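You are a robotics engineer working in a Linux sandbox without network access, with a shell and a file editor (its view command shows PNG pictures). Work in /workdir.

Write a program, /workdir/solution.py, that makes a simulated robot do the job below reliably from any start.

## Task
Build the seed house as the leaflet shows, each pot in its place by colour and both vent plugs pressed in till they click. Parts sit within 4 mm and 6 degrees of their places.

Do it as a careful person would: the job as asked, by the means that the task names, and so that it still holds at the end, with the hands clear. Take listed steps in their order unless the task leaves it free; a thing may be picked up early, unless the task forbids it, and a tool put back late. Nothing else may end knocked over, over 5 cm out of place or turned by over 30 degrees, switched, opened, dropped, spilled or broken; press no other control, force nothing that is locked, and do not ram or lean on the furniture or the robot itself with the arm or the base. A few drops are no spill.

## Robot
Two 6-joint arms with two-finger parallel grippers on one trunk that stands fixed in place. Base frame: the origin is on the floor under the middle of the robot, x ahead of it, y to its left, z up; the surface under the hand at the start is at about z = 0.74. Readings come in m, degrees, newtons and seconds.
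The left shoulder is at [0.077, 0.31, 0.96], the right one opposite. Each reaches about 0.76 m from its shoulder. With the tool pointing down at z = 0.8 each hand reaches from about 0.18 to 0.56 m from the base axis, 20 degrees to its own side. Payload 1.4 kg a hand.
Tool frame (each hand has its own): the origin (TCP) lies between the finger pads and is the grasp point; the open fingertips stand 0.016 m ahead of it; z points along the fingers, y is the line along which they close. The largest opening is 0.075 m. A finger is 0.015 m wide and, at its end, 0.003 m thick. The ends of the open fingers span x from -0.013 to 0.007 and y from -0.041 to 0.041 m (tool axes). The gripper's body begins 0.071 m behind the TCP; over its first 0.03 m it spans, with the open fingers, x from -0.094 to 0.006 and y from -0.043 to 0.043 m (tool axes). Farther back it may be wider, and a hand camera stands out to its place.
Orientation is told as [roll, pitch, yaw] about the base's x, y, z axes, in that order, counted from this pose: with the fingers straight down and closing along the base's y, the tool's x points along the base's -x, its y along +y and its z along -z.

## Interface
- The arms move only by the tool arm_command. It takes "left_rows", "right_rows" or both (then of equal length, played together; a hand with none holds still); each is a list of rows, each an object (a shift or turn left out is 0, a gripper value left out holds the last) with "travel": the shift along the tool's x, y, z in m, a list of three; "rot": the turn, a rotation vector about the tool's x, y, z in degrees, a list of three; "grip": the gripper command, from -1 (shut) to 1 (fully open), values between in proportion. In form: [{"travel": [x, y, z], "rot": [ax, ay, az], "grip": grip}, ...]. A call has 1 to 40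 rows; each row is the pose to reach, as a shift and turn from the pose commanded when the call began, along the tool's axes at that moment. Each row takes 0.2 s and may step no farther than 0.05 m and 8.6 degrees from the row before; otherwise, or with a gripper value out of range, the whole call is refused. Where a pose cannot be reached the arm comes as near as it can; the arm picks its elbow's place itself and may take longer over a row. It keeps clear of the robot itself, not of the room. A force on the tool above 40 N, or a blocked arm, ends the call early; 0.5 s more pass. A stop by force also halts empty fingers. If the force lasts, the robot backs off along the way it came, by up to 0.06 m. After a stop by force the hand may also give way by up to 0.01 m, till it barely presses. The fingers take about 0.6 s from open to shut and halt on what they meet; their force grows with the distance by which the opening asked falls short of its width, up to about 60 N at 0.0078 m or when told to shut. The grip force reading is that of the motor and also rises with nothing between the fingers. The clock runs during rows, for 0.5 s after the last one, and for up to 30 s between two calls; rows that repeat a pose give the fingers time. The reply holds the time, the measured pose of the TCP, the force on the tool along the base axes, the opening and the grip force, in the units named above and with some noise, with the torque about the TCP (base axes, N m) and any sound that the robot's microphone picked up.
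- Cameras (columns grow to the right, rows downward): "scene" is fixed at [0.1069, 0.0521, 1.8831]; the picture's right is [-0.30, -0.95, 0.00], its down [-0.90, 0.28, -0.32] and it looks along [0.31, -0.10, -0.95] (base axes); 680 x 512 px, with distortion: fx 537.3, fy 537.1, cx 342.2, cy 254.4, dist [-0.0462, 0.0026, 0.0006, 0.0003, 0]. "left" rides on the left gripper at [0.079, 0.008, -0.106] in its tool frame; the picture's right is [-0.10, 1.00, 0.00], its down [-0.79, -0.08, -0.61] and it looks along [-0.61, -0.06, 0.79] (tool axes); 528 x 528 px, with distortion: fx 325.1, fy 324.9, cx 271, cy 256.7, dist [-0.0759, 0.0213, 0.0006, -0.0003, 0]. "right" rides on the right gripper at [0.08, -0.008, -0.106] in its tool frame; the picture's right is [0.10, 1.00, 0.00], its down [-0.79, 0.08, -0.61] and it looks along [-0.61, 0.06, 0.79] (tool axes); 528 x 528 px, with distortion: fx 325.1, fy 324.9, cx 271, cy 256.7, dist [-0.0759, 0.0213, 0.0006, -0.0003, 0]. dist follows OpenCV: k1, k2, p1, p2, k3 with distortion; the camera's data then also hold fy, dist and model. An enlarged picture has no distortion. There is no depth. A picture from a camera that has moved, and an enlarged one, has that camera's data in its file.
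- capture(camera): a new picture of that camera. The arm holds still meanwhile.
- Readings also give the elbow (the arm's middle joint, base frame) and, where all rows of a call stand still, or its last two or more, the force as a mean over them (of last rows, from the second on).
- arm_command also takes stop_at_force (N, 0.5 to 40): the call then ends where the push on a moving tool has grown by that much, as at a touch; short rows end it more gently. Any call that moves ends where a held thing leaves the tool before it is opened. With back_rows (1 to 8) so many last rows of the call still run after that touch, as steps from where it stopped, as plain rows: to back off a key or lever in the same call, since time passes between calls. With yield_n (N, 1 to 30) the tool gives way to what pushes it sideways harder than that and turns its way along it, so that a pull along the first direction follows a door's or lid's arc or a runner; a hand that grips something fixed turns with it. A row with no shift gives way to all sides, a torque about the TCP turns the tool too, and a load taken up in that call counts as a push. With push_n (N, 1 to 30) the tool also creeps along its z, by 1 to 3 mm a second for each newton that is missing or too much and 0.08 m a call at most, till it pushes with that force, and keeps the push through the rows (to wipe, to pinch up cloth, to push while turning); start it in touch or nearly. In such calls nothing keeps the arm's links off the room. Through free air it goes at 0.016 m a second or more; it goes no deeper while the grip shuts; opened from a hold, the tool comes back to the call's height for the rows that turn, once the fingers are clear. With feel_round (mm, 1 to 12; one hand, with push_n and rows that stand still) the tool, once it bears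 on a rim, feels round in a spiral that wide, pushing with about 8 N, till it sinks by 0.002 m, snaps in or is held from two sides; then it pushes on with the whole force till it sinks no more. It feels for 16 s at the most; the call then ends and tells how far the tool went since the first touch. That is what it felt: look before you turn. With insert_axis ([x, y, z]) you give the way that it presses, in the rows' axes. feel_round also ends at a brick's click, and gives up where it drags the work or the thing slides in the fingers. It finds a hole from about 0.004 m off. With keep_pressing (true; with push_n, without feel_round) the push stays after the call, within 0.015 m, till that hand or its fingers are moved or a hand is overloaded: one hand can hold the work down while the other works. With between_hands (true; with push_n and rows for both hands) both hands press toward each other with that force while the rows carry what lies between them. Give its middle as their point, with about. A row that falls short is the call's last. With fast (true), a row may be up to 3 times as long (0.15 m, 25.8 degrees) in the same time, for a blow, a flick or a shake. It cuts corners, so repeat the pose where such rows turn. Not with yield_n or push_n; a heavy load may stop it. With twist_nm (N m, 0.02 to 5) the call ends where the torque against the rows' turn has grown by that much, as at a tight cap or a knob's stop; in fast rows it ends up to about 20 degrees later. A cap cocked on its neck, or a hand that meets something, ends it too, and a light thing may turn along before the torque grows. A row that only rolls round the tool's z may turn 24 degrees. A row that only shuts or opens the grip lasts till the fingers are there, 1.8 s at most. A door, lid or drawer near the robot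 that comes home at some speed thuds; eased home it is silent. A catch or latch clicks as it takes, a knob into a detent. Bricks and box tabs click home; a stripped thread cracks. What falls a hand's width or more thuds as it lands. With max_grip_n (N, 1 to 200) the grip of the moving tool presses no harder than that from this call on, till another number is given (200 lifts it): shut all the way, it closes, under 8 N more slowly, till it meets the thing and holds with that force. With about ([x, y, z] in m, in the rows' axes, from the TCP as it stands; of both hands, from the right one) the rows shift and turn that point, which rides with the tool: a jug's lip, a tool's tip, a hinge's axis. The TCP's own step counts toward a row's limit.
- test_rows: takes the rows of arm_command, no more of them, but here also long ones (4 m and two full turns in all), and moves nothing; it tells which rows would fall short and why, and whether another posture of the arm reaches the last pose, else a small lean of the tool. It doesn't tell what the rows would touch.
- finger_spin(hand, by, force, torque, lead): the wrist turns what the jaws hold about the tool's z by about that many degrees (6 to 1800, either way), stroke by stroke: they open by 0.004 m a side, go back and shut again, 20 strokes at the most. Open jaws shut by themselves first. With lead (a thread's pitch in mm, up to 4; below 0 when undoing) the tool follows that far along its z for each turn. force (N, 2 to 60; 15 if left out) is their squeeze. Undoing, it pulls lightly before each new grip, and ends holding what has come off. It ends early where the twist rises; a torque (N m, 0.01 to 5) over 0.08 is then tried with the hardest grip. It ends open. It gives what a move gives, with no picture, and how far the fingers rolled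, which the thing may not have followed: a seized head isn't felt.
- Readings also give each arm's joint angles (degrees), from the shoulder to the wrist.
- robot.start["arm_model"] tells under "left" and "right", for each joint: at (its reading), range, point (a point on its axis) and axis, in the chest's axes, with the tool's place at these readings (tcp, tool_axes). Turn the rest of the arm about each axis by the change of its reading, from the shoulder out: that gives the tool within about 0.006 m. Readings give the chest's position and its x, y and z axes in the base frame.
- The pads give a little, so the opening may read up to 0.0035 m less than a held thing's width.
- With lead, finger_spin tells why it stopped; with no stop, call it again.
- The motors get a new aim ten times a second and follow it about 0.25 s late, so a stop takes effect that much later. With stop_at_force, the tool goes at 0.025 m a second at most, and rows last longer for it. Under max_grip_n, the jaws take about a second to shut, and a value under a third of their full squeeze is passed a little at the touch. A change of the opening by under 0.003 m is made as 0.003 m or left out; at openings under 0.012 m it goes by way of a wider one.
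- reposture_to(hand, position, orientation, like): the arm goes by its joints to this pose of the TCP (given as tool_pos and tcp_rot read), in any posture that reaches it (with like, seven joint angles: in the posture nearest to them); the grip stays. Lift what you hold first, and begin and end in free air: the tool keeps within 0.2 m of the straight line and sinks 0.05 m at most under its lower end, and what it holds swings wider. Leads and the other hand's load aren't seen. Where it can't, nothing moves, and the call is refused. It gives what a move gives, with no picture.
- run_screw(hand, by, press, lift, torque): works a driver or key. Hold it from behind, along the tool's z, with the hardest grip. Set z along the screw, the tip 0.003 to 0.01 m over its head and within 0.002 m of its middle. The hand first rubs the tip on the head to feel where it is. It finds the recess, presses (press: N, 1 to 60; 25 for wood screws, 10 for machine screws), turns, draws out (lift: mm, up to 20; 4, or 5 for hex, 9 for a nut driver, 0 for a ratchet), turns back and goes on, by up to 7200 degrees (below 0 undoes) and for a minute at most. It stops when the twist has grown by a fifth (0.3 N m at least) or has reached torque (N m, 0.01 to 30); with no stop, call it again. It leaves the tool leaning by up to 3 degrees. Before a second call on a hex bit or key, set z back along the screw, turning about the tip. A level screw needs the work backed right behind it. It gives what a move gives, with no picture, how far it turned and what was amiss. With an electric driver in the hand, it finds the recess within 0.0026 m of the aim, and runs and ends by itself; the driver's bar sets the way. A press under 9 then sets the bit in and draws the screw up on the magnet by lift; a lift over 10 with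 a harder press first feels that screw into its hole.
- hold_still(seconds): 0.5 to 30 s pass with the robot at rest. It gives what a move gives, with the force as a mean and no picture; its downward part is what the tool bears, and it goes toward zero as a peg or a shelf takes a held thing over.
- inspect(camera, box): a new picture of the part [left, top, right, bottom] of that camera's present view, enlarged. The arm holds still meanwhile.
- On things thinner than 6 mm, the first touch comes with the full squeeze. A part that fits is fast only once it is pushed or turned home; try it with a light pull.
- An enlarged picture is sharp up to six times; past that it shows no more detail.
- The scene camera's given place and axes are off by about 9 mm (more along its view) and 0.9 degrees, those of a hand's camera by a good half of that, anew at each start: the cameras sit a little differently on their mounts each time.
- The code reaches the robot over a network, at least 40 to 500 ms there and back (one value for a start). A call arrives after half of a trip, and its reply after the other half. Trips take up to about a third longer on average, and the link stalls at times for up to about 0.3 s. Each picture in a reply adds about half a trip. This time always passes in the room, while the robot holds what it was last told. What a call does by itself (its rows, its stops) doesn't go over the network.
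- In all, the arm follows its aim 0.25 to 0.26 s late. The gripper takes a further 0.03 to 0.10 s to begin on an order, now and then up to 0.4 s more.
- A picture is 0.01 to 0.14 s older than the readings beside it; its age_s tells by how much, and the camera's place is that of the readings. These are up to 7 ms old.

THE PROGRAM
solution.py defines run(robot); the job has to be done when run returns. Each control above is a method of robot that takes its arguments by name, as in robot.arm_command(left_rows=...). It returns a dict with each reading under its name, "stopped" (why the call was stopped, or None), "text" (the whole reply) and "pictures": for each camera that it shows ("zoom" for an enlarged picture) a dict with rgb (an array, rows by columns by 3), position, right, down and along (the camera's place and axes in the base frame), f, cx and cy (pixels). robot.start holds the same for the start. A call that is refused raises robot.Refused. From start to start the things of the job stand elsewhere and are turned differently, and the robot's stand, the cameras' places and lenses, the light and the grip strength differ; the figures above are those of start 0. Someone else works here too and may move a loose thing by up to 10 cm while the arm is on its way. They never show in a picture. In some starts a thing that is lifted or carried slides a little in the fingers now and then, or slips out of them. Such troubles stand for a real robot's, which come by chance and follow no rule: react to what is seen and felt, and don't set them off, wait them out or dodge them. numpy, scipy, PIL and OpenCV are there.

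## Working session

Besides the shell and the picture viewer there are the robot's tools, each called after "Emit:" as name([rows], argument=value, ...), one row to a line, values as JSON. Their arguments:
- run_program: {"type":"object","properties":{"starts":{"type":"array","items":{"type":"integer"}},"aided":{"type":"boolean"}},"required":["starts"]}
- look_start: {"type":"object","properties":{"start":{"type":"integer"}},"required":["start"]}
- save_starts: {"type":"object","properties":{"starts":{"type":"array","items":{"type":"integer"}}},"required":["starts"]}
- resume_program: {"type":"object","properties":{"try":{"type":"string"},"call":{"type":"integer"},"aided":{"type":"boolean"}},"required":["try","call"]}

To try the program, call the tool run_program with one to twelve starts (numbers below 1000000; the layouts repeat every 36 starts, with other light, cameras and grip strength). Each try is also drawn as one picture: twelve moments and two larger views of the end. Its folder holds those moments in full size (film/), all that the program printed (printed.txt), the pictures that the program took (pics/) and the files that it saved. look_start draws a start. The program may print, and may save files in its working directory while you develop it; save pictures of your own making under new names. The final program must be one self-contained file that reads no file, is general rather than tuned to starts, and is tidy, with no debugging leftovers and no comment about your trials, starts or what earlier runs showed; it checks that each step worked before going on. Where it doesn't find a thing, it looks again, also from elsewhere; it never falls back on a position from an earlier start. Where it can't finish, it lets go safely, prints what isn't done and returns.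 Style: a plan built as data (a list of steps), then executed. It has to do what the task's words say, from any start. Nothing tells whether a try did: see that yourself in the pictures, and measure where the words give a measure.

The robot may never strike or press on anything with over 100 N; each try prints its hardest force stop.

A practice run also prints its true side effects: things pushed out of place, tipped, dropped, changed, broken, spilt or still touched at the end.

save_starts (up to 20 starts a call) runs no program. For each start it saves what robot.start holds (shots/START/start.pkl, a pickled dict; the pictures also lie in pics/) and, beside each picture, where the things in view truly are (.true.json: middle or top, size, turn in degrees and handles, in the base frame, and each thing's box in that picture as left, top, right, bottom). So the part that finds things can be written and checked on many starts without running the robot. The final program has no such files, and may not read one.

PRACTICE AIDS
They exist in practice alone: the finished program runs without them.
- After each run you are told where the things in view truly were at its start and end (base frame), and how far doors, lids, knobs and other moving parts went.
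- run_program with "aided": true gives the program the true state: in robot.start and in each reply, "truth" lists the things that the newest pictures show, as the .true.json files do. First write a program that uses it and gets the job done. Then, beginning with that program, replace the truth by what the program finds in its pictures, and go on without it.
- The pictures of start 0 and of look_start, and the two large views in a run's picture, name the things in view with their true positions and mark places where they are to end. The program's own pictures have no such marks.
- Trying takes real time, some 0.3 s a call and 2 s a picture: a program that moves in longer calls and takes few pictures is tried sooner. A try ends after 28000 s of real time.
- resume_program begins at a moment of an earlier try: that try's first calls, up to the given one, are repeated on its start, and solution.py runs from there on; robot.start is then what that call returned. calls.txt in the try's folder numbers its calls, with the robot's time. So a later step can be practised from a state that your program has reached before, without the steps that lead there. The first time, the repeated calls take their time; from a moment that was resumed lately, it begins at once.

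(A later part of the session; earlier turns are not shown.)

View /workdir/pics/a.png

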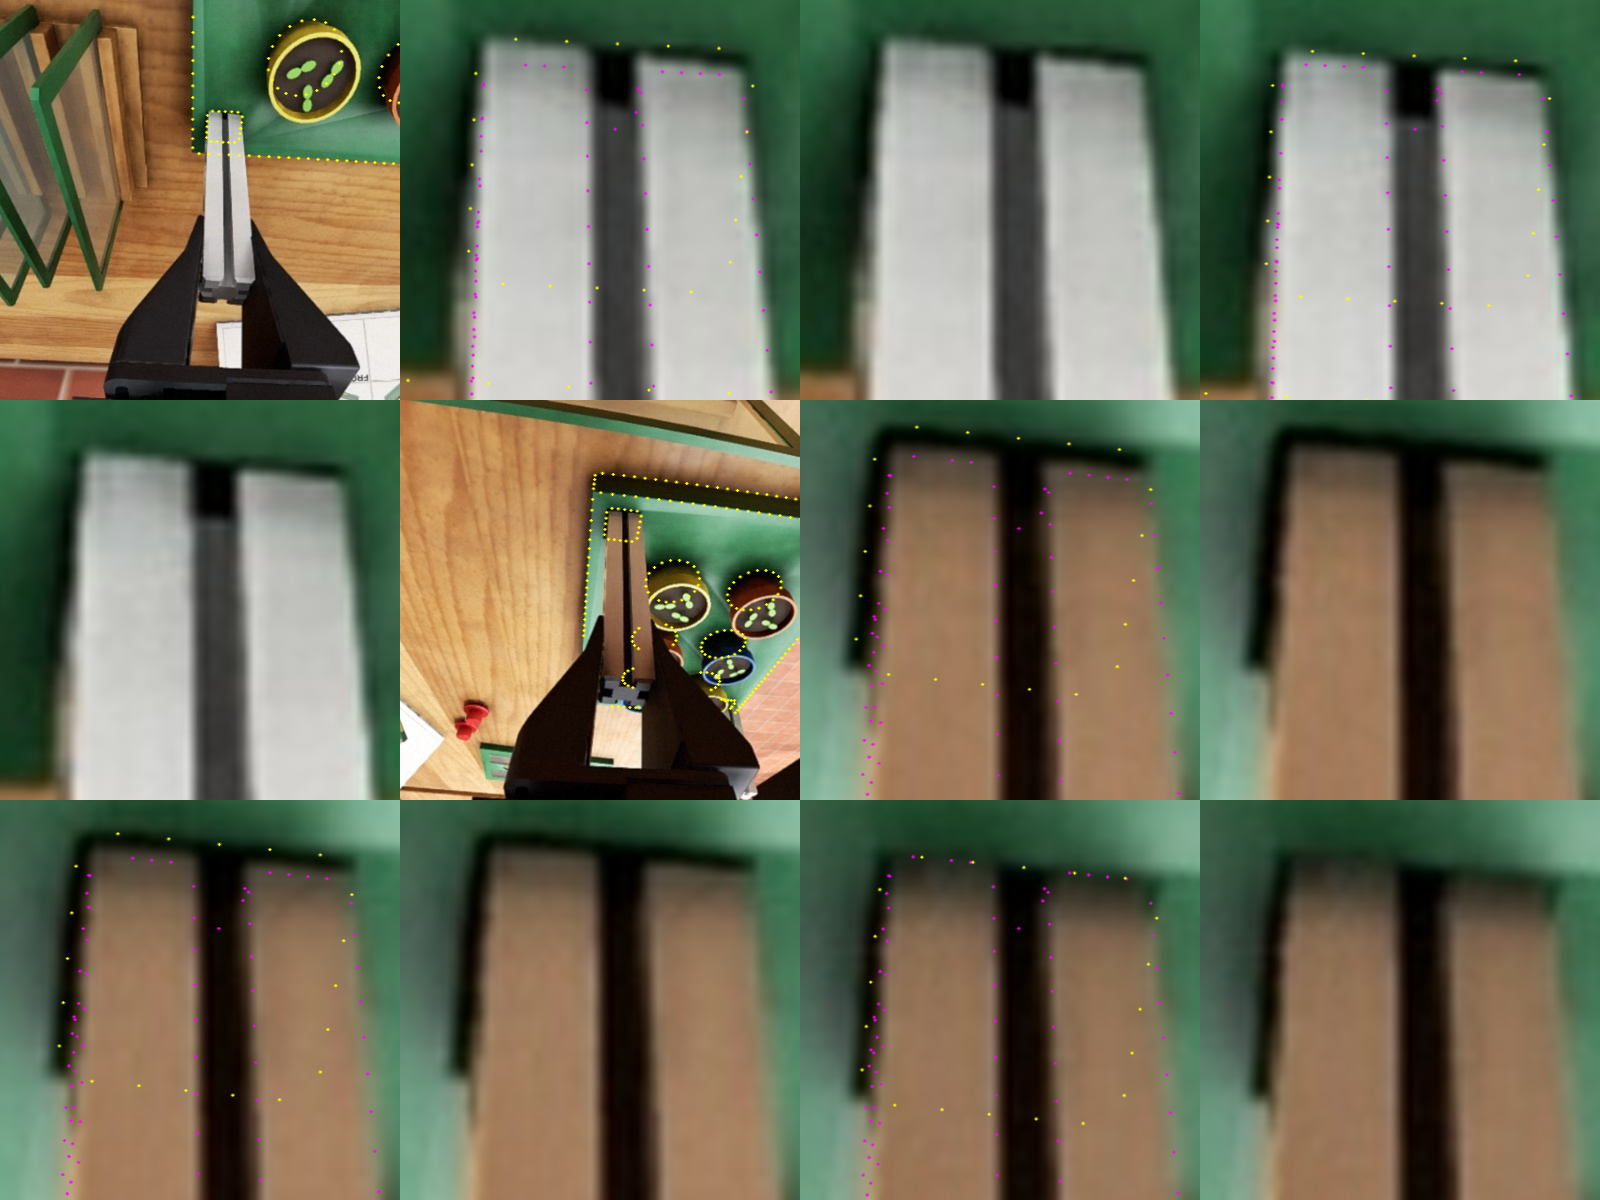

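```bash
cd /workdir && ls && wc -l src/* && cat src/j_plan.py
```

```text
dev
pics
runs
shots
solution.py
src
src_old
src_v2
src_v3
src_v4
src_v5
start0
    97 src/a_geometry.py
    65 src/b_kinematics.py
   199 src/c_shapes.py
   217 src/d_vision.py
   239 src/e_arm.py
   351 src/f_world.py
   306 src/g_survey.py
   349 src/h_skills.py
   243 src/i_choices.py
   170 src/j_plan.py
  2236 total
# ---------------------------------------------------------------- the plan

def carry(world, transfer):
    """Takes the thing of a transfer in hand."""
    if not np.isfinite(transfer.cost):
        raise Trouble('no hand can take the part to its place')
    take(world, transfer.arm, transfer.thing, transfer.grip)


def put_aside(world, transfer):
    carry(world, transfer)
    set_down(world, transfer.arm, best_turn(world, transfer.arm, transfer.goal, False)[1])


def put_back(world, arm):
    """Frees a hand: a pane goes back into its rack, another part onto the bare table."""
    thing = arm.load
    if thing.kind is BASE:
        let_go(arm)
        raise thing.missing()
    spot = arm.taken_from
    if thing.kind not in PANES:
        spots, costs = free_spots(world, thing)
        costs += reach(arm, thing.kind, spots, inverse(arm.in_hand)[None], False)[1].min((1, 2))
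        cost, best = min((best_turn(world, arm, spots[index], False) for index in np.argsort(costs)[:8]),
                         key=lambda way: way[0], default=(np.inf, None))
        spot = best if np.isfinite(cost) else spot
    set_down(world, arm, spot)


def place_base(world):
    """Slides the base to where the hands can build on it, after clearing its way."""
    jobs = [(step.kind, [place for _, place in step.places]) for step in PLAN
            if step.places and not step.kind.round]
    if arm := world.loaded_arm():
        put_back(world, arm)
    for _ in range(3):
        site = choose_site(world, jobs)
        if site is None:
            return
        arm, grip, path = site
        for thing, blocking in in_the_way(world, path).items():
            if blocking:
                seat = raised(path[-1], 0.05 if thing.kind is POT else 0.13)
                put_aside(world, detour(world, thing, seat, path))
        slide_base(world, arm, grip, path)


def open_seats(world, kind, places):
    seats = [(colour, host_of(world, kind).pose @ place) for colour, place in places]
    return [(colour, seat) for colour, seat in seats if not any(
        thing.built_in and stride(thing.pose, seat)[0] < 0.015 for thing in world.all(kind))]


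def fit_parts(world, kind, places):
    """Fills these places with parts of a kind, by way of the table where no hand can do it in one."""
    while seats := open_seats(world, kind, places):
        colour = seats[0][0]
        seats = [seat for wanted, seat in seats if wanted == colour]
        if arm := world.loaded_arm():
            cost, seat = min((best_turn(world, arm, seat, True) for seat in seats), key=lambda way: way[0])
            if arm.load.colour == colour and cost < (np.inf if kind in (*PANES, ROOF) else 1.5):
                insert(world, arm, seat)
            else:
                put_back(world, arm)
            continue
        things = [thing for thing in world.all(kind) if thing.colour == colour and not thing.built_in]
        transfer = next_transfer(world, things, seats)
        if transfer.cost > 1.5 and kind not in PANES:
            other = min((detour(world, thing, seats[0]) for thing in things), key=lambda way: way.cost)
            if other.cost + 1 < transfer.cost:
                put_aside(world, other)
                continue
        carry(world, transfer)
        insert(world, transfer.arm, best_turn(world, transfer.arm, transfer.goal, True)[1])


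def press_plugs(world):
    pushes = np.array([shift(z=0.025) @ turn('y', -lean) @ DOWN @ shift(-0.001, 0, -0.0155)
                       for lean in (10, 15, 20)])
    for plug in world.all(PLUG):
        if not plug.clicked:
            costs = {arm: access(world, arm, plug, plug.pose, pushes) + awkwardness(pushes)
                     for arm in world.arms.values()}
            arm = min(costs, key=lambda arm: costs[arm].min())
            turned, push = np.unravel_index(np.argmin(costs[arm]), costs[arm].shape)
            press(world, arm, plug, PLUG.alike(plug.pose)[turned] @ pushes[push])


def stand_clear(world):
    for arm in world.arms.values():
        world.park(arm)


@dataclass
class Step:
    text: str
    action: callable
    kind: Kind = None
    places: list = ()  # of a colour and a pose on the base or, for a plug, on the roof

    def carry_out(self, world):
        self.action(world, *[self.kind, self.places] * bool(self.places))


def pot_row(holes, colours):
    return [(colour, shift(x, y, 0.010)) for colour, (x, y) in zip(colours, holes)]


PLAN = [
    Step('learn how the cameras sit', wake),
    Step('find the base', find_base),
    Step("learn the arms' errors", learn_errors),
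    Step('find the parts', find_parts),
    Step("find the base's front", read_label),
    Step('set the base within reach', place_base),
    Step('set the back row of pots', fit_parts, POT, pot_row(POT_HOLES[:3], ('blue', 'orange', 'yellow'))),
    Step('set the front row of pots', fit_parts, POT, pot_row(POT_HOLES[3:], ('yellow', 'blue', 'orange'))),
    Step('stand the posts in their sockets', fit_parts, POST, [('', shift(x, y, 0.0057)) for x, y in SOCKETS]),
    Step('slide the long panes in', fit_parts, LONG_PANE, [('', shift(0, y, 0.028)) for y in (-0.075, 0.075)]),
    Step('slide the short panes in', fit_parts, SHORT_PANE, [('', standing(x, 0, 90, 0.028)) for x in (-0.105, 0.105)]),
    Step('put the roof on', fit_parts, ROOF, [('', shift(z=0.1227))]),
    Step('set the plugs in the vents', fit_parts, PLUG, [('', shift(x, y, 0.0062)) for x, y in VENTS]),
    Step('press the plugs till they click', press_plugs),
    Step('take the hands away', stand_clear)]


def recover(world):
    """Opens fingers that have lost their load and looks for all that has gone missing."""
    for arm in world.arms.values():
        arm.note(world.robot.hold_still(seconds=0.5))
        arm.setbacks.append(arm.tool)
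        if arm.load is not None and not arm.holds():
            arm.load.lost = True
            let_go(arm)
    for thing in [thing for thing in world.things if thing.lost]:
        find_again(world, thing)


def attempt(world, step):
    """Carries out a step, recovering from troubles; gives the last of them if it fails."""
    trouble = None
    for _ in range(8):
        try:
            if trouble:
                recover(world)
            step.carry_out(world)
            return None
        except (Trouble, world.robot.Refused) as error:
            trouble = error
            print(f'{step.text}: {trouble}')
    return trouble


def give_up(world):
    with contextlib.suppress(Trouble, world.robot.Refused):
        if arm := world.loaded_arm():
            put_back(world, arm)
    with contextlib.suppress(Trouble, world.robot.Refused):
        stand_clear(world)


def run(robot):
    world = World(robot)
    for index, step in enumerate(PLAN):
        if attempt(world, step):
            give_up(world)
            print('Not done:', '; '.join(step.text for step in PLAN[index:]))
            return
    print('The seed house is built.')
```

```bash
cd /workdir && cat src/h_skills.py
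```

```text
# ---------------------------------------------------------------- taking and placing

BACK_OFF = 0.045
LIFT = 0.04
IN_FINGERS = spread(0.002, 0.002, 1.5, 1.5)
FIRST_SIGHT = spread(0.004, 0.003, 1.5, 1.5)
NEXT_SIGHT = spread(0.001, 0.001, 0.5, 0.5)
PANES = (LONG_PANE, SHORT_PANE)
SHOULDER = np.eye(6)[1]


def raised(pose, height):
    return shift(z=height) @ pose


def backed(tool, distance=BACK_OFF):
    return tool @ shift(z=-distance)


def close_up(thing):
    """Points around which a picture is to be enlarged; only a plug is small enough to need it."""
    return [apply(thing.pose, box_edges((0.04, 0.04, 0.025), 0.04)[:, :3])] * (thing.kind is PLUG)


def see(world, thing, pictures, doubt=ON_TABLE):
    """Measures a thing anew and tells how far it is from where it was believed to be."""
    fit = world.measure(thing, pictures, doubt)
    if not fit.good:
        raise thing.missing()
    believed, thing.pose = thing.pose, fit.pose
    return stride(believed, fit.pose)[0]


def see_load(world, arm, pictures):
    """Measures, with the hand's own camera, how the load lies in the fingers."""
    thing = arm.load
    for doubt in (IN_FINGERS, 16 * IN_FINGERS):
        fit = fit_pose(pictures, thing.kind.shape, thing.pose, thing.kind.doubt(doubt),
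                       world.blinds([thing]))
        if fit.good:
            thing.pose, arm.in_hand = fit.pose, inverse(arm.tool) @ fit.pose
            return


def close_on(world, arm, thing, grip):
    """Comes to the thing, looks at it from near by and shuts the fingers on it."""
    kind, colour = thing.kind, thing.colour
    world.park(world.other(arm))
    for _ in range(3):
        world.travel(arm, arm.joints_for(backed(thing.pose @ grip)), kind.opening)
        pictures = world.look(arm, close_up(thing))
        if see(world, thing, pictures, FROM_AFAR) < 0.006:
            break
    if kind is POT:
        thing.hue = hue(pictures[0], thing.pose)
        name_colours(world)
        if thing.colour != colour:
            raise Trouble(f'the pot is {thing.colour}, not {colour}')
    tool = thing.pose @ grip
    arm.follow([arm.line(arm.tool, backed(tool, 0.03)), arm.line(backed(tool, 0.03), tool)], 0.05)
    arm.set_fingers(0)
    arm.load, arm.in_hand, arm.taken_from = thing, inverse(arm.tool) @ thing.pose, thing.pose
    arm.in_hand[1, 3] = inverse(grip)[1, 3]
    if not arm.holds():
        raise Trouble(f'the fingers have missed the {thing}')


def take(world, arm, thing, grip):
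    close_on(world, arm, thing, grip)
    on_house = thing.pose[2, 3] > TABLE + 0.02
    arm.slide_to(raised(arm.tool, thing.kind.depth + 0.02 if on_house else LIFT))
    thing.pose = arm.tool @ arm.in_hand
    if thing.kind not in PANES:
        see_load(world, arm, world.look(arm, close_up(thing)))


def let_go(arm):
    thing = arm.load
    thing.pose = arm.tool @ arm.in_hand
    arm.load = None
    arm.set_fingers(thing.kind.opening)
    arm.slide_to(backed(arm.tool))


def set_down(world, arm, spot):
    """Stands the load on the table and sees that it stands."""
    thing = arm.load
    world.travel(arm, arm.joints_for(raised(spot, 0.02) @ inverse(arm.in_hand)))
    see_load(world, arm, world.look(arm, close_up(thing)))
    arm.slide_to(raised(spot, -0.001) @ inverse(arm.in_hand), 0.04)
    let_go(arm)
    thing.pose = standing(*thing.pose[:2, 3], heading(thing.pose))
    see(world, thing, world.look(arm, close_up(thing)))


def slide_base(world, arm, grip, path):
    """Pinches the base between two holes and skims it over the table along a path of poses."""
    base = world.base
    close_on(world, arm, base, grip)
    tools = raised(path, 0.012) @ grip
    arm.follow([arm.line(arm.tool, tools[0]), arm.joints_for(tools)], 0.05, rest=2)
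    trailing = shift(*np.clip((tools[-1] - arm.tool)[:2, 3], -0.02, 0.02))
    arm.follow([arm.line(tools[-1], trailing @ tools[-1]),
                arm.line(trailing @ tools[-1], trailing @ path[-1] @ grip)], 0.05, rest=2)
    let_go(arm)
    see(world, base, world.look(arm), FROM_AFAR)
    world.move_house(base.pose)


def shoulder_turn(arm, joints, height):
    """How far the shoulder alone has to turn to bring the load to this height."""
    levels = (arm.tool_at(np.array([joints, joints + SHOULDER])) @ arm.in_hand)[:, 2, 3]
    return (height - levels[0]) / (levels[1] - levels[0])


def miss(arm, joints, mouth):
    """By how many times its play the load would miss the mouth if the shoulder lowered it."""
    joints = joints + SHOULDER * shoulder_turn(arm, joints, mouth[2, 3])
    off = inverse(mouth) @ arm.tool_at(joints) @ arm.in_hand
    return np.r_[off[:2, 3], heading(off)] / arm.load.kind.play


def line_up(arm, mouth):
    """Trims single joints, while friction holds the others, till the load hovers over the mouth."""
    extra = np.zeros(6)
    for count in range(16):
        left = miss(arm, arm.joints, mouth)
        effects = 100 * (np.array([miss(arm, arm.joints + nudge, mouth)
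                                   for nudge in 0.01 * np.eye(6)]) - left)
        level = abs((arm.tool @ arm.in_hand)[2, 3] - mouth[2, 3] - 0.007) < 0.002
        if level and norm(left) < 0.8 + count / 20:
            return
        step = np.zeros(6)
        for _ in range(2):
            if norm(left) > 0.6:
                steps = -(effects @ left) / (norm(effects) ** 2 + 0.5)
                joint = 2 + np.argmin(norm(left + steps[:, None] * effects)[2:])
                step[joint], left = step[joint] + steps[joint], left + steps[joint] * effects[joint]
        step = np.clip(step, -2, 2)
        step[1] = shoulder_turn(arm, arm.joints + step, mouth[2, 3] + 0.007)
        step[1] *= abs(step[1]) > 0.25
        before = arm.read
        arm.send([before + step + np.sign(step) * (0.8 * FRICTION_LAG + extra)] * 2)
        extra += 0.6 * np.clip(np.sign(step) * (before + step - arm.read), -0.3, 0.3)


def hover(arm, mouth):
    """Brings the load to where the shoulder alone would lower it into the mouth."""
    joints = arm.joints_for(mouth @ inverse(arm.in_hand))
    joints += SHOULDER * shoulder_turn(arm, joints, mouth[2, 3] + 0.011)
    arm.follow([np.linspace(arm.joints, joints, 5)], 0.04)
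    line_up(arm, mouth)


def dip(arm, height):
    """Lowers the load by the shoulder, leaning a little against the elbow's wish to follow."""
    angle = shoulder_turn(arm, arm.joints, height) + FRICTION_LAG[1]
    arm.send([arm.read + [0, angle, -0.25, 0, 0, 0]] * 2)


def station(world, eye, seat, points, but, liking):
    """Places the free hand where it sees the points and leaves the other room for its work."""
    arm = world.other(eye)
    tools = raised(seat, np.linspace(0, arm.load.kind.depth + 0.03, 3)) @ inverse(arm.in_hand)
    tools = np.concatenate([tools, [backed(tools[0])]])
    world.go_to_see(eye, points, [arm.load, *but], liking, their_path=arm.joints_for(tools))


def see_from_outside(world, arm, pictures, doubt):
    """Measures the load in the other hand's pictures, which the base ties to the room."""
    world.register(pictures, ON_TABLE)
    for spreading in (doubt, 9 * FIRST_SIGHT):
        fit = world.measure(arm.load, pictures, spreading)
        if fit.good:
            arm.load.pose, arm.in_hand = fit.pose, inverse(arm.tool) @ fit.pose
            return
    raise Trouble(f'the {arm.load} is not to be seen')


def watch_pane(world, arm, seat):
    """The other hand's view of a pane and of the two loose posts whose grooves take it."""
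    pane, eye = arm.load, world.other(arm)
    ends = np.outer([-0.5, 0.5], [pane.kind.blocks[0].size[0], 0, 0])
    tops = apply(raised(seat, pane.kind.depth), ends)
    posts = [min(world.all(POST), key=lambda post: post.distance(top)) for top in tops]
    station(world, eye, seat, np.vstack([tops + [0, 0, z] for z in (-0.1, 0, 0, 0.08)]), posts,
            lambda _, towards: -8 * np.abs(np.abs(towards @ seat[:3, 1]) - 0.3))

    def observe(doubt, _=None):
        pictures = world.look(eye, tops[:, None])
        see_from_outside(world, arm, pictures, doubt)
        fits = [world.measure(post, [pictures[0], zoom], spread(0.0004, 0.0002, 1.2, 1))
                for post, zoom in zip(posts, pictures[1:])]
        heads = np.array([apply(inverse(seat) @ fit.pose, [0, 0, POST_SIZE[2]]) for fit in fits])
        along, across, height = (apply(inverse(seat) @ pane.pose, ends) - heads).T
        inside = (np.abs(along).max() < 0.0092 and np.ptp(along) < 0.017
                  and np.abs(across).max() < 0.0014 and height.max() < -0.003)
        yaw = np.degrees(np.arctan2(*(heads[1] - heads[0])[1::-1]))
        return seat @ standing(*heads.mean(0)[:2], yaw, pane.kind.depth), inside
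    return eye, observe


def watch_roof(world, arm, seat):
    """The other hand's view of the roof over the house."""
    roof, eye, mouth = arm.load, world.other(arm), raised(seat, ROOF.depth)
    corners = rectangle(*ROOF_SIZE[:2])
    points = np.vstack([apply(mouth, corners),
                        apply(world.base.pose, rectangle(*BASE_SIZE[:2], z=BASE_SIZE[2]))])
    station(world, eye, seat, points, [world.base],
            lambda _, towards: -6 * np.abs(towards[:, 2] + 0.6))

    def observe(doubt, _=None):
        see_from_outside(world, arm, world.look(eye, [points]), doubt)
        return mouth, apply(inverse(mouth) @ roof.pose, corners)[:, 2].max() < -0.003
    return eye, observe


def host_of(world, kind):
    """What a part of this kind is set into."""
    return world.all(ROOF)[0] if kind is PLUG else world.base


def host_seen(world, kind, pictures):
    """What carries poses on the host, as it is believed to be, to where the pictures show them."""
    host = host_of(world, kind)
    fit = world.measure(host, pictures, ON_TABLE)
    if not fit.good:
        raise world.base.missing()
    return fit.pose @ inverse(host.pose)


def watch_own(world, arm, seat):
    """The hand's own view of a small load and of the hole for it.

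    This view tells the hole's distance badly, so the height at which the load is held up corrects it.
    """
    thing, felt = arm.load, 0.0

    def observe(_, touch_above=np.inf):
        nonlocal felt
        thing.pose = arm.tool @ arm.in_hand
        pictures = world.look(arm, close_up(thing))
        see_load(world, arm, pictures)
        mouth = host_seen(world, thing.kind, pictures) @ raised(seat, thing.kind.depth)
        height = (inverse(mouth) @ thing.pose)[2, 3]
        if height - felt > touch_above:
            felt = height + 0.0004
        ray = pictures[0].pose[:3, 3] - mouth[:3, 3]
        return shift(*ray * felt / ray[2]) @ mouth, height - felt < -0.0025
    return arm, observe


def push_home(arm, mouth):
    """Lowers a load that has entered; tells whether it went all the way."""
    home = mouth @ shift(z=-arm.load.kind.depth - 0.001) @ inverse(arm.in_hand)
    arm.slide_to(home, 0.04)
    return (arm.tool - home)[2, 3] < 0.012


def work_in(arm, observe):
    """Lines the load up and dips it till it is seen to enter, then lowers it into its seat."""
    mouth, _ = observe(FIRST_SIGHT)
    trims = None
    for _ in range(24):
        if trims is None:
            hover(arm, mouth)
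            trims = 0
        elif norm(miss(arm, arm.joints, mouth)) > 1.3 + 0.3 * trims:
            line_up(arm, mouth)
            trims += 1
        else:
            dip(arm, mouth[2, 3] - 0.0065)
            trims = None
        mouth, inside = observe(NEXT_SIGHT, 0.0008 if trims is None else np.inf)
        if inside and push_home(arm, mouth):
            return
        if inside:
            mouth, _ = observe(FIRST_SIGHT, -0.008)
            arm.slide_to(raised(mouth, 0.012) @ inverse(arm.in_hand), 0.04)
            trims = None
    arm.slide_to(raised(arm.tool, 0.025))
    raise Trouble(f'the {arm.load} does not go in')


def seen_offset(world, eye, thing, seat):
    """How a part lies relative to its seat as this hand sees it, or None if it does not see it."""
    thing.pose = seat
    pictures = world.look(eye, close_up(thing))
    seat = host_seen(world, thing.kind, pictures) @ seat
    for doubt in (spread(0.001, 0.003, 1.5, 1.5), spread(0.005, 0.008, 6, 4)):
        fit = fit_pose(pictures, thing.kind.shape, seat, thing.kind.doubt(doubt), world.blinds([thing]))
        if fit.good:
            return inverse(seat) @ fit.pose
    return None


def check_seated(world, eye, thing, seat):
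    """Sees that a part sits in its seat; two more looks from aside settle a doubtful first one."""
    points, offset = apply(seat, thing.kind.balls()[:, :3]), None
    for around in (None, 0.0, 1.0):
        with contextlib.suppress(Trouble):
            if around is not None:
                before = unit(points.mean(0) - (eye.tool @ eye.mount)[:3, 3])
                world.go_to_see(eye, points, [thing], near=0.25, liking=lambda _, towards: (
                    -6 * np.abs(towards[:, 2] + 0.6) - 6 * around * towards @ before))
            seen = seen_offset(world, eye, thing, seat)
            offset = offset if seen is None else seen
            if seen is not None and norm(seen[:2, 3]) < 0.003 and seen[2, 3] < 0.004 and tilt(seen) < 5:
                thing.pose, thing.built_in = seat, True
                return
    if offset is None:
        raise thing.missing()
    thing.pose = seat @ offset
    raise Trouble(f'the {thing} does not sit in its place')


def insert(world, arm, seat):
    """Sets the load into its seat, lets go and sees that it sits there."""
    thing, kind = arm.load, arm.load.kind
    world.park(world.other(arm))
    world.travel(arm, arm.joints_for(raised(seat, kind.depth + 0.02) @ inverse(arm.in_hand)))
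    watch = watch_pane if kind in PANES else watch_roof if kind is ROOF else watch_own
    eye, observe = watch(world, arm, seat)
    work_in(arm, observe)
    let_go(arm)
    check_seated(world, eye, thing, seat)


def press(world, arm, plug, tool):
    """Pushes on a plug's knob with shut fingers, harder and harder, till it clicks."""
    world.park(world.other(arm))
    world.travel(arm, arm.joints_for(raised(tool, 0.02)), PLUG.opening)
    seat = plug.pose
    see(world, plug, world.look(arm, close_up(plug)))
    tool, plug.pose = shift(*(plug.pose - seat)[:3, 3]) @ tool, seat
    arm.set_fingers(0)
    arm.slide_to(tool, 0.03)
    aim, touching = arm.aim, arm.tool
    for depth in np.arange(0.005, 0.071, 0.005):
        arm.send([aim + arm.joints_for(raised(touching, -depth)) - arm.joints_for(touching)] * 2)
        plug.clicked = 'snap' in arm.reply.get('heard', '')
        if plug.clicked or stride(touching, arm.tool)[0] > 0.008:
            break
    arm.send([aim] * 2)
    arm.slide_to(raised(arm.tool, 0.03))
    if not plug.clicked:
        raise Trouble('the plug has not clicked')
```

```bash
cd /workdir && cat src/a_geometry.py src/b_kinematics.py src/c_shapes.py
```

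```text
"""Build the seed house with a two-armed robot whose joints are soft and badly zeroed."""
import contextlib
import copy
import itertools
from dataclasses import dataclass, field

import cv2
import numpy as np
from scipy.optimize import least_squares, linear_sum_assignment
from scipy.spatial import ConvexHull
from scipy.spatial.transform import Rotation

TABLE = 0.74


class Trouble(Exception):
    """A step did not come off."""


# ---------------------------------------------------------------- geometry (m, degrees)

def shift(x=0.0, y=0.0, z=0.0):
    """Translation as a 4x4 pose; like all helpers here it also takes arrays."""
    x, y, z = np.broadcast_arrays(x, y, z)
    pose = np.tile(np.eye(4), x.shape + (1, 1))
    pose[..., 0, 3], pose[..., 1, 3], pose[..., 2, 3] = x, y, z
    return pose


def turn(axis, degrees):
    """Rotation about the axis 'x', 'y' or 'z' as a 4x4 pose."""
    angle = np.radians(degrees)
    i, j = {'x': (1, 2), 'y': (2, 0), 'z': (0, 1)}[axis]
    pose = np.tile(np.eye(4), np.shape(angle) + (1, 1))
    pose[..., i, i] = pose[..., j, j] = np.cos(angle)
    pose[..., j, i] = np.sin(angle)
    pose[..., i, j] = -np.sin(angle)
    return pose


def inverse(pose):
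    result = np.array(pose)
    result[..., :3, :3] = np.swapaxes(pose[..., :3, :3], -1, -2)
    result[..., :3, 3:] = -result[..., :3, :3] @ pose[..., :3, 3:]
    return result


def apply(pose, points):
    return np.asarray(points) @ np.swapaxes(pose[..., :3, :3], -1, -2) + (
        pose[..., None, :3, 3] if np.ndim(points) > 1 else pose[..., :3, 3])


def twist(vector):
    """Pose from a shift and a rotation vector in radians."""
    vector = np.asarray(vector, float)
    pose = shift(vector[..., 0], vector[..., 1], vector[..., 2])
    rotation = Rotation.from_rotvec(vector[..., 3:].reshape(-1, 3)).as_matrix()
    pose[..., :3, :3] = rotation.reshape(vector.shape[:-1] + (3, 3))
    return pose


def untwist(pose):
    rotation = Rotation.from_matrix(pose[..., :3, :3].reshape(-1, 3, 3)).as_rotvec()
    return np.concatenate([pose[..., :3, 3], rotation.reshape(pose.shape[:-2] + (3,))], -1)


def adjoint(pose):
    """Carries a small twist from the frame of the pose to the frame it is given in."""
    rotation, place = pose[:3, :3], pose[:3, 3]
    return np.block([[rotation, np.cross(place, rotation.T).T], [np.zeros((3, 3)), rotation]])


def norm(vectors):
    return np.linalg.norm(vectors, axis=-1)


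def unit(vectors):
    return vectors / np.maximum(norm(vectors)[..., None], 1e-12)


def heading(pose):
    return np.degrees(np.arctan2(pose[..., 1, 0], pose[..., 0, 0]))


def tilt(pose):
    return np.degrees(np.arccos(np.clip(pose[..., 2, 2], -1, 1)))


def standing(x, y, yaw=0.0, z=TABLE):
    return shift(x, y, z) @ turn('z', yaw)


def spread(across, height, lean, yaw):
    """Covariance of a pose in its own frame, from deviations in m and degrees."""
    return np.diag(np.square([across, across, height, *np.radians([lean, lean, yaw])]))


# ---------------------------------------------------------------- the arms' build

SIDE = {'left': 1, 'right': -1}
DOWN = turn('y', 180)
UPPER_ARM, FOREARM, ELBOW_RISE, WRIST, HAND, HAND_DROP = 0.264, 0.245, 0.06, 0.074, 0.1663, 0.044
JOINT_LOW = np.array([-110, -85, 20, -88, -88, -118])
JOINT_HIGH = np.array([110, 118, 170, 88, 88, 118])
FRICTION_LAG = np.array([0.23, 0.92, 0.62, 0.54, 0.48, 0.44])
OPENING = 0.075


def shoulder(side):
    return np.array([0.06, 0.3 * SIDE[side], 0.96])


def link_frames(root, q):
    """Frames after each joint (swing, shoulder, elbow, pitch, yaw, roll), then the tool's."""
    steps = [shift(*root) @ turn('z', q[..., 0]),
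             shift(0.02) @ turn('y', q[..., 1]),
             shift(z=UPPER_ARM) @ turn('y', q[..., 2] - 90),
             shift(FOREARM, 0, ELBOW_RISE) @ turn('y', q[..., 3]),
             shift(WRIST) @ turn('z', q[..., 4]),
             turn('x', q[..., 5]),
             shift(HAND, 0, -HAND_DROP) @ turn('y', 90)]
    return list(itertools.accumulate(steps, np.matmul))


def forward(root, q):
    return link_frames(root, q)[-1]


def backward(root, tool):
    """Joint angles for a tool pose; out of reach, the elbow's angle runs past its limit."""
    x, y, z = (tool[..., :3, i] for i in range(3))
    wrist = tool[..., :3, 3] - HAND * z - HAND_DROP * x - root
    swing = np.arctan2(wrist[..., 1], wrist[..., 0])
    cos, sin = np.cos(swing), np.sin(swing)
    pitch = np.arctan2(-z[..., 2], z[..., 0] * cos + z[..., 1] * sin)
    out = np.hypot(wrist[..., 0], wrist[..., 1]) - 0.02 - WRIST * np.cos(pitch)
    up = wrist[..., 2] + WRIST * np.sin(pitch)
    far, lower = np.hypot(out, up), np.hypot(FOREARM, ELBOW_RISE)
    bend = np.clip((UPPER_ARM ** 2 + far ** 2 - lower ** 2) / (2 * UPPER_ARM * far), -1, 1)
    rise = np.arctan2(up, out) + np.arccos(bend)
    fore = np.arctan2(ELBOW_RISE, FOREARM) - np.arctan2(up - UPPER_ARM * np.sin(rise),
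                                                        out - UPPER_ARM * np.cos(rise))
    top = np.stack([np.sin(pitch) * cos, np.sin(pitch) * sin, np.cos(pitch)], -1)
    beyond = 10 * np.maximum(far - UPPER_ARM - lower, 0)
    return np.degrees(np.stack([
        swing, np.pi / 2 - rise, fore + rise - beyond, pitch - fore,
        np.arcsin(np.clip(z[..., 1] * cos - z[..., 0] * sin, -1, 1)),
        np.arctan2((y * top).sum(-1), -(x * top).sum(-1))], -1))


def joint_room(q):
    """Degrees left to the nearest joint limit."""
    return np.minimum(q - JOINT_LOW, JOINT_HIGH - q).min(-1)


def gravity_load(q):
    """Rough torques of the arm's own weight on shoulder and elbow."""
    fore = np.radians(q[..., 1] + q[..., 2] - 90)
    elbow = 4.9 * np.cos(fore) + 1.4 * np.sin(fore) + 1.3 * np.cos(fore + np.radians(q[..., 3]))
    return np.stack([elbow + 8.4 * np.sin(np.radians(q[..., 1])), elbow], -1)


# ---------------------------------------------------------------- shapes of the parts

def box(size, x=0.0, y=0.0, z=0.0):
    """Planes of a box whose underside is centred on x, y, z."""
    normals = np.vstack([np.eye(3), -np.eye(3)])
    middle = np.array([x, y, z + size[2] / 2])
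    return np.c_[normals, normals @ middle + np.abs(normals) @ size / 2]


def hull(points):
    """Planes of the convex solid around some points."""
    return np.unique(ConvexHull(points).equations.round(7), axis=0) * [1, 1, 1, -1]


def placed(solids, pose, grown=0.0):
    normals = [solid[:, :3] @ pose[:3, :3].T for solid in solids]
    return [np.c_[turned, solid[:, 3] + turned @ pose[:3, 3] + grown]
            for solid, turned in zip(solids, normals)]


def stroke(start, end, step):
    """Points and directions along a straight edge, clear of its ends."""
    start, end = np.array(start, float), np.array(end, float)
    length = norm(end - start)
    trim = min(0.001, length / 4)
    count = int((length - 2 * trim) / step) + 1
    along = trim + (length - 2 * trim) * (np.arange(count) + 0.5) / count
    way = (end - start) / length
    return np.c_[start + np.outer(along, way), np.tile(way, (count, 1))]


def chain(corners, step):
    return np.vstack([stroke(a, b, step) for a, b in zip(corners, corners[1:])])


def outline(corners, step):
    return chain(corners + corners[:1], step)


def rectangle(length, width, x=0.0, y=0.0, z=0.0):
    return [(x + i * length / 2, y + j * width / 2, z)
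            for i, j in ((-1, -1), (1, -1), (1, 1), (-1, 1))]


def box_edges(size, step, x=0.0, y=0.0, z=0.0):
    low, high = rectangle(*size[:2], x, y, z), rectangle(*size[:2], x, y, z + size[2])
    return np.vstack([outline(low, step), outline(high, step)]
                     + [stroke(a, b, step) for a, b in zip(low, high)])


def circle(radius, x=0.0, y=0.0, z=0.0, count=28):
    angles = np.arange(count) * 2 * np.pi / count
    cos, sin = np.cos(angles), np.sin(angles)
    return np.c_[x + radius * cos, y + radius * sin, z + 0 * cos, -sin, cos, 0 * cos]


@dataclass
class Shape:
    """A kind of part, in a frame at the middle of its underside."""
    edges: np.ndarray  # rows of a point and a direction
    solids: list       # convex pieces that hide what is behind them
    cones: tuple = ()  # round pieces, whose outlines depend on the eye
    green: tuple = ()  # points inside thin green bars, which edges alone easily mistake
    plain: bool = False  # its inner edges hardly show

    def seen_edges(self, eye):
        edges = [self.edges]
        for low_radius, high_radius, low, high in self.cones:
            radius = low_radius + (high_radius - low_radius) * (eye[2] - low) / (high - low)
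            cos = radius / max(norm(eye[:2]), 1e-6)
            for side in (-1, 1) if abs(cos) < 0.95 else ():
                angle = np.arctan2(eye[1], eye[0]) + side * np.arccos(cos)
                out = np.array([np.cos(angle), np.sin(angle)])
                edges.append(stroke([*low_radius * out, low], [*high_radius * out, high], 0.003))
        return np.vstack(edges)


def joined(parts):
    """One shape from shapes and their poses."""
    edges = [np.c_[apply(pose, shape.edges[:, :3]), shape.edges[:, 3:] @ pose[:3, :3].T]
             for shape, pose in parts]
    return Shape(np.vstack(edges), [s for shape, pose in parts for s in placed(shape.solids, pose)])


def round_shape(cones, circles, plain=False):
    """From cut cones (lower and upper radius, lower and upper height) and sharp circles."""
    solids = [hull(np.vstack([circle(r0, z=z0, count=16), circle(r1, z=z1, count=16)])[:, :3])
              for r0, r1, z0, z1 in cones]
    return Shape(np.vstack([circle(r, z=z) for r, z in circles]), solids, cones, plain=plain)


BASE_SIZE = (0.250, 0.190, 0.028)
ROOF_SIZE = (0.238, 0.178, 0.0122)
HANDLE_SIZE = (0.050, 0.014, 0.024)
POST_SIZE = (0.020, 0.020, 0.125)
PANE_THICKNESS, PANE_HEIGHT = 0.003, 0.100
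POT_HOLES = [(x, y) for y in (0.032, -0.032) for x in (-0.064, 0.0, 0.064)]
SOCKETS = [(x, y) for y in (0.075, -0.075) for x in (-0.105, 0.105)]
VENTS = [(-0.0675, 0.0), (0.0675, 0.0)]


def base_shape():
    mouth = BASE_SIZE[2] - 0.0009
    edges = [box_edges(BASE_SIZE, 0.007)]
    edges += [circle(0.0198, x, y, mouth, 20) for x, y in POT_HOLES]
    edges += [outline(rectangle(0.0216, 0.0216, x, y, mouth), 0.004) for x, y in SOCKETS]
    return Shape(np.vstack(edges), [box((*BASE_SIZE[:2], mouth))])


def roof_shape():
    top = ROOF_SIZE[2]
    edges = [box_edges(ROOF_SIZE, 0.007)]
    edges += [outline(rectangle(0.208, 0.042, 0, y, top), 0.007) for y in (-0.043, 0.043)]
    edges += [circle(0.013, x, y, top - 0.0003) for x, y in VENTS]
    return Shape(np.vstack(edges), [box((*ROOF_SIZE[:2], top - 0.0004)), box(HANDLE_SIZE, z=top)])


def post_shape():
    half, groove, core, low, high = 0.010, 0.0021, 0.005, 0.0010, POST_SIZE[2] - 0.0010
    section = [(half, -half), (half, -groove), (core, -groove), (core, groove), (half, groove),
               (half, half)]
    side = np.vstack([stroke((half, y, low), (half, y, high), 0.005) for y in (-groove, groove, half)]
                     + [chain([(x, y, z) for x, y in section], 0.0015) for z in (low, high)])
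    rib = box((half - groove, half - groove, high - low), *[(half + groove) / 2] * 2, low)
    quarters = turn('z', np.arange(4) * 90)
    return Shape(np.vstack([np.c_[apply(q, side[:, :3]), apply(q, side[:, 3:])] for q in quarters]),
                 [box((2 * core, 2 * core, high - low), z=low)]
                 + [placed([rib], quarter)[0] for quarter in quarters])


def pane_shape(length):
    end, top, bar, cut = length / 2, PANE_HEIGHT, 0.009, 0.003
    rim = [(cut - end, top), (-end, top - cut), (-end, cut), (cut - end, 0), (end - cut, 0),
           (end, cut), (end, top - cut), (end - cut, top)]
    window = [(bar - end, bar), (end - bar, bar), (end - bar, top - bar), (bar - end, top - bar)]
    faces = (-PANE_THICKNESS / 2, PANE_THICKNESS / 2)
    edges = [outline([(x, y, z) for x, z in corners], 0.002)
             for corners in (rim, window) for y in faces]
    solids = [box((length - 2 * cut, PANE_THICKNESS, bar), z=z) for z in (0, top - bar)]
    solids += [box((bar, PANE_THICKNESS, top - 2 * cut), x, z=cut)
               for x in (bar / 2 - end, end - bar / 2)]
    spine = [(i * (end - 0.002), 0, z - 0.002) for i, z in ((-1, 0.04), (-1, top), (1, top), (1, 0.04))]
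    return Shape(np.vstack(edges), solids, green=chain(spine, 0.005)[:, :3])


def pot_shape():
    return round_shape([(0.0158, 0.0166, 0, 0.002), (0.0166, 0.0205, 0.002, 0.036),
                        (0.022, 0.022, 0.036, 0.046)],
                       [(0.0158, 0), (0.022, 0.036), (0.022, 0.046), (0.0202, 0.046)])


def plug_shape():
    return round_shape([(0.018, 0.018, 0.006, 0.0085), (0.011, 0.011, 0.009, 0.0235)],
                       [(0.018, 0.006), (0.017, 0.009), (0.011, 0.0235), (0.0095, 0.025)], True)


# A finger, in the tool's axes with y counted outward from its inner face.
FINGER_BACK = [(-0.0355, 0, -0.027), (-0.0251, 0, -0.011), (-0.0174, 0, 0.001), (-0.0093, 0, 0.010),
               (-0.0044, 0, 0.0154)]
FINGER_FRONT = [(0.007, 0.0025, 0.0146), (0.007, 0.0038, 0.007), (0.007, 0.0054, -0.002),
                (0.007, 0.0073, -0.013), (0.007, 0.0132, -0.027)]
FINGER_SLICES = [(0.0152, -0.005, 0.003), (0.001, -0.0174, 0.005), (-0.013, -0.0265, 0.0075),
                 (-0.035, -0.043, 0.016), (-0.050, -0.064, 0.023), (-0.075, -0.094, 0.026)]


def on_fingers(points, opening):
    return [(np.array(points) + [0, opening / 2, 0]) * [1, side, 1] for side in (-1, 1)]


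def finger_shape():
    """The outline of the open fingers as the hand's own camera sees it."""
    fingers = on_fingers(FINGER_BACK + FINGER_FRONT, OPENING)
    return Shape(np.vstack([chain(finger, 0.0016) for finger in fingers]), [])


def gripper_solids(opening):
    slices = [[(x, y, z) for x in (back, 0.007) for y in (0, thick)]
              for z, back, thick in FINGER_SLICES]
    pieces = [piece for i, j in ((0, 2), (2, 4), (4, 5))
              for piece in on_fingers(slices[i] + slices[j], opening)]
    return [hull(piece) for piece in pieces] + [box((0.1, 0.09, 0.045), -0.044, 0, -0.101)]


WRIST_SOLIDS = [box((0.08, 0.08, 0.17), -0.044, 0, -0.27), box((0.11, 0.045, 0.045), 0.05, 0, -0.145)]


def hand_balls(opening):
    """Balls (middle, radius) that trace the fingers, the gripper's body and the camera."""
    z, back, thick = np.array(FINGER_SLICES[::-1]).T
    points = [(x, y, level) for level in (0.015, 0.008, 0.001, -0.008, -0.018, -0.03, -0.042, -0.055)
              for x in np.linspace(np.interp(level, z, back), 0.007, 3 if level > -0.02 else 5)
              for y in (0, np.interp(level, z, thick))]
    fingers = np.vstack(on_fingers(points, opening))
    body = [(x, y, -0.078, 0.022) for x in (-0.08, -0.044, -0.01) for y in (-0.033, 0, 0.033)]
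    stalk = [(x, 0, -0.124, 0.012) for x in (0.005, 0.03, 0.05)] + [(0.077, 0, -0.122, 0.024)]
    wrist = [(-0.044, 0, level, 0.036) for level in (-0.115, -0.145, -0.175)]
    return np.vstack([np.c_[fingers, np.zeros(len(fingers))], body, stalk, wrist])
```

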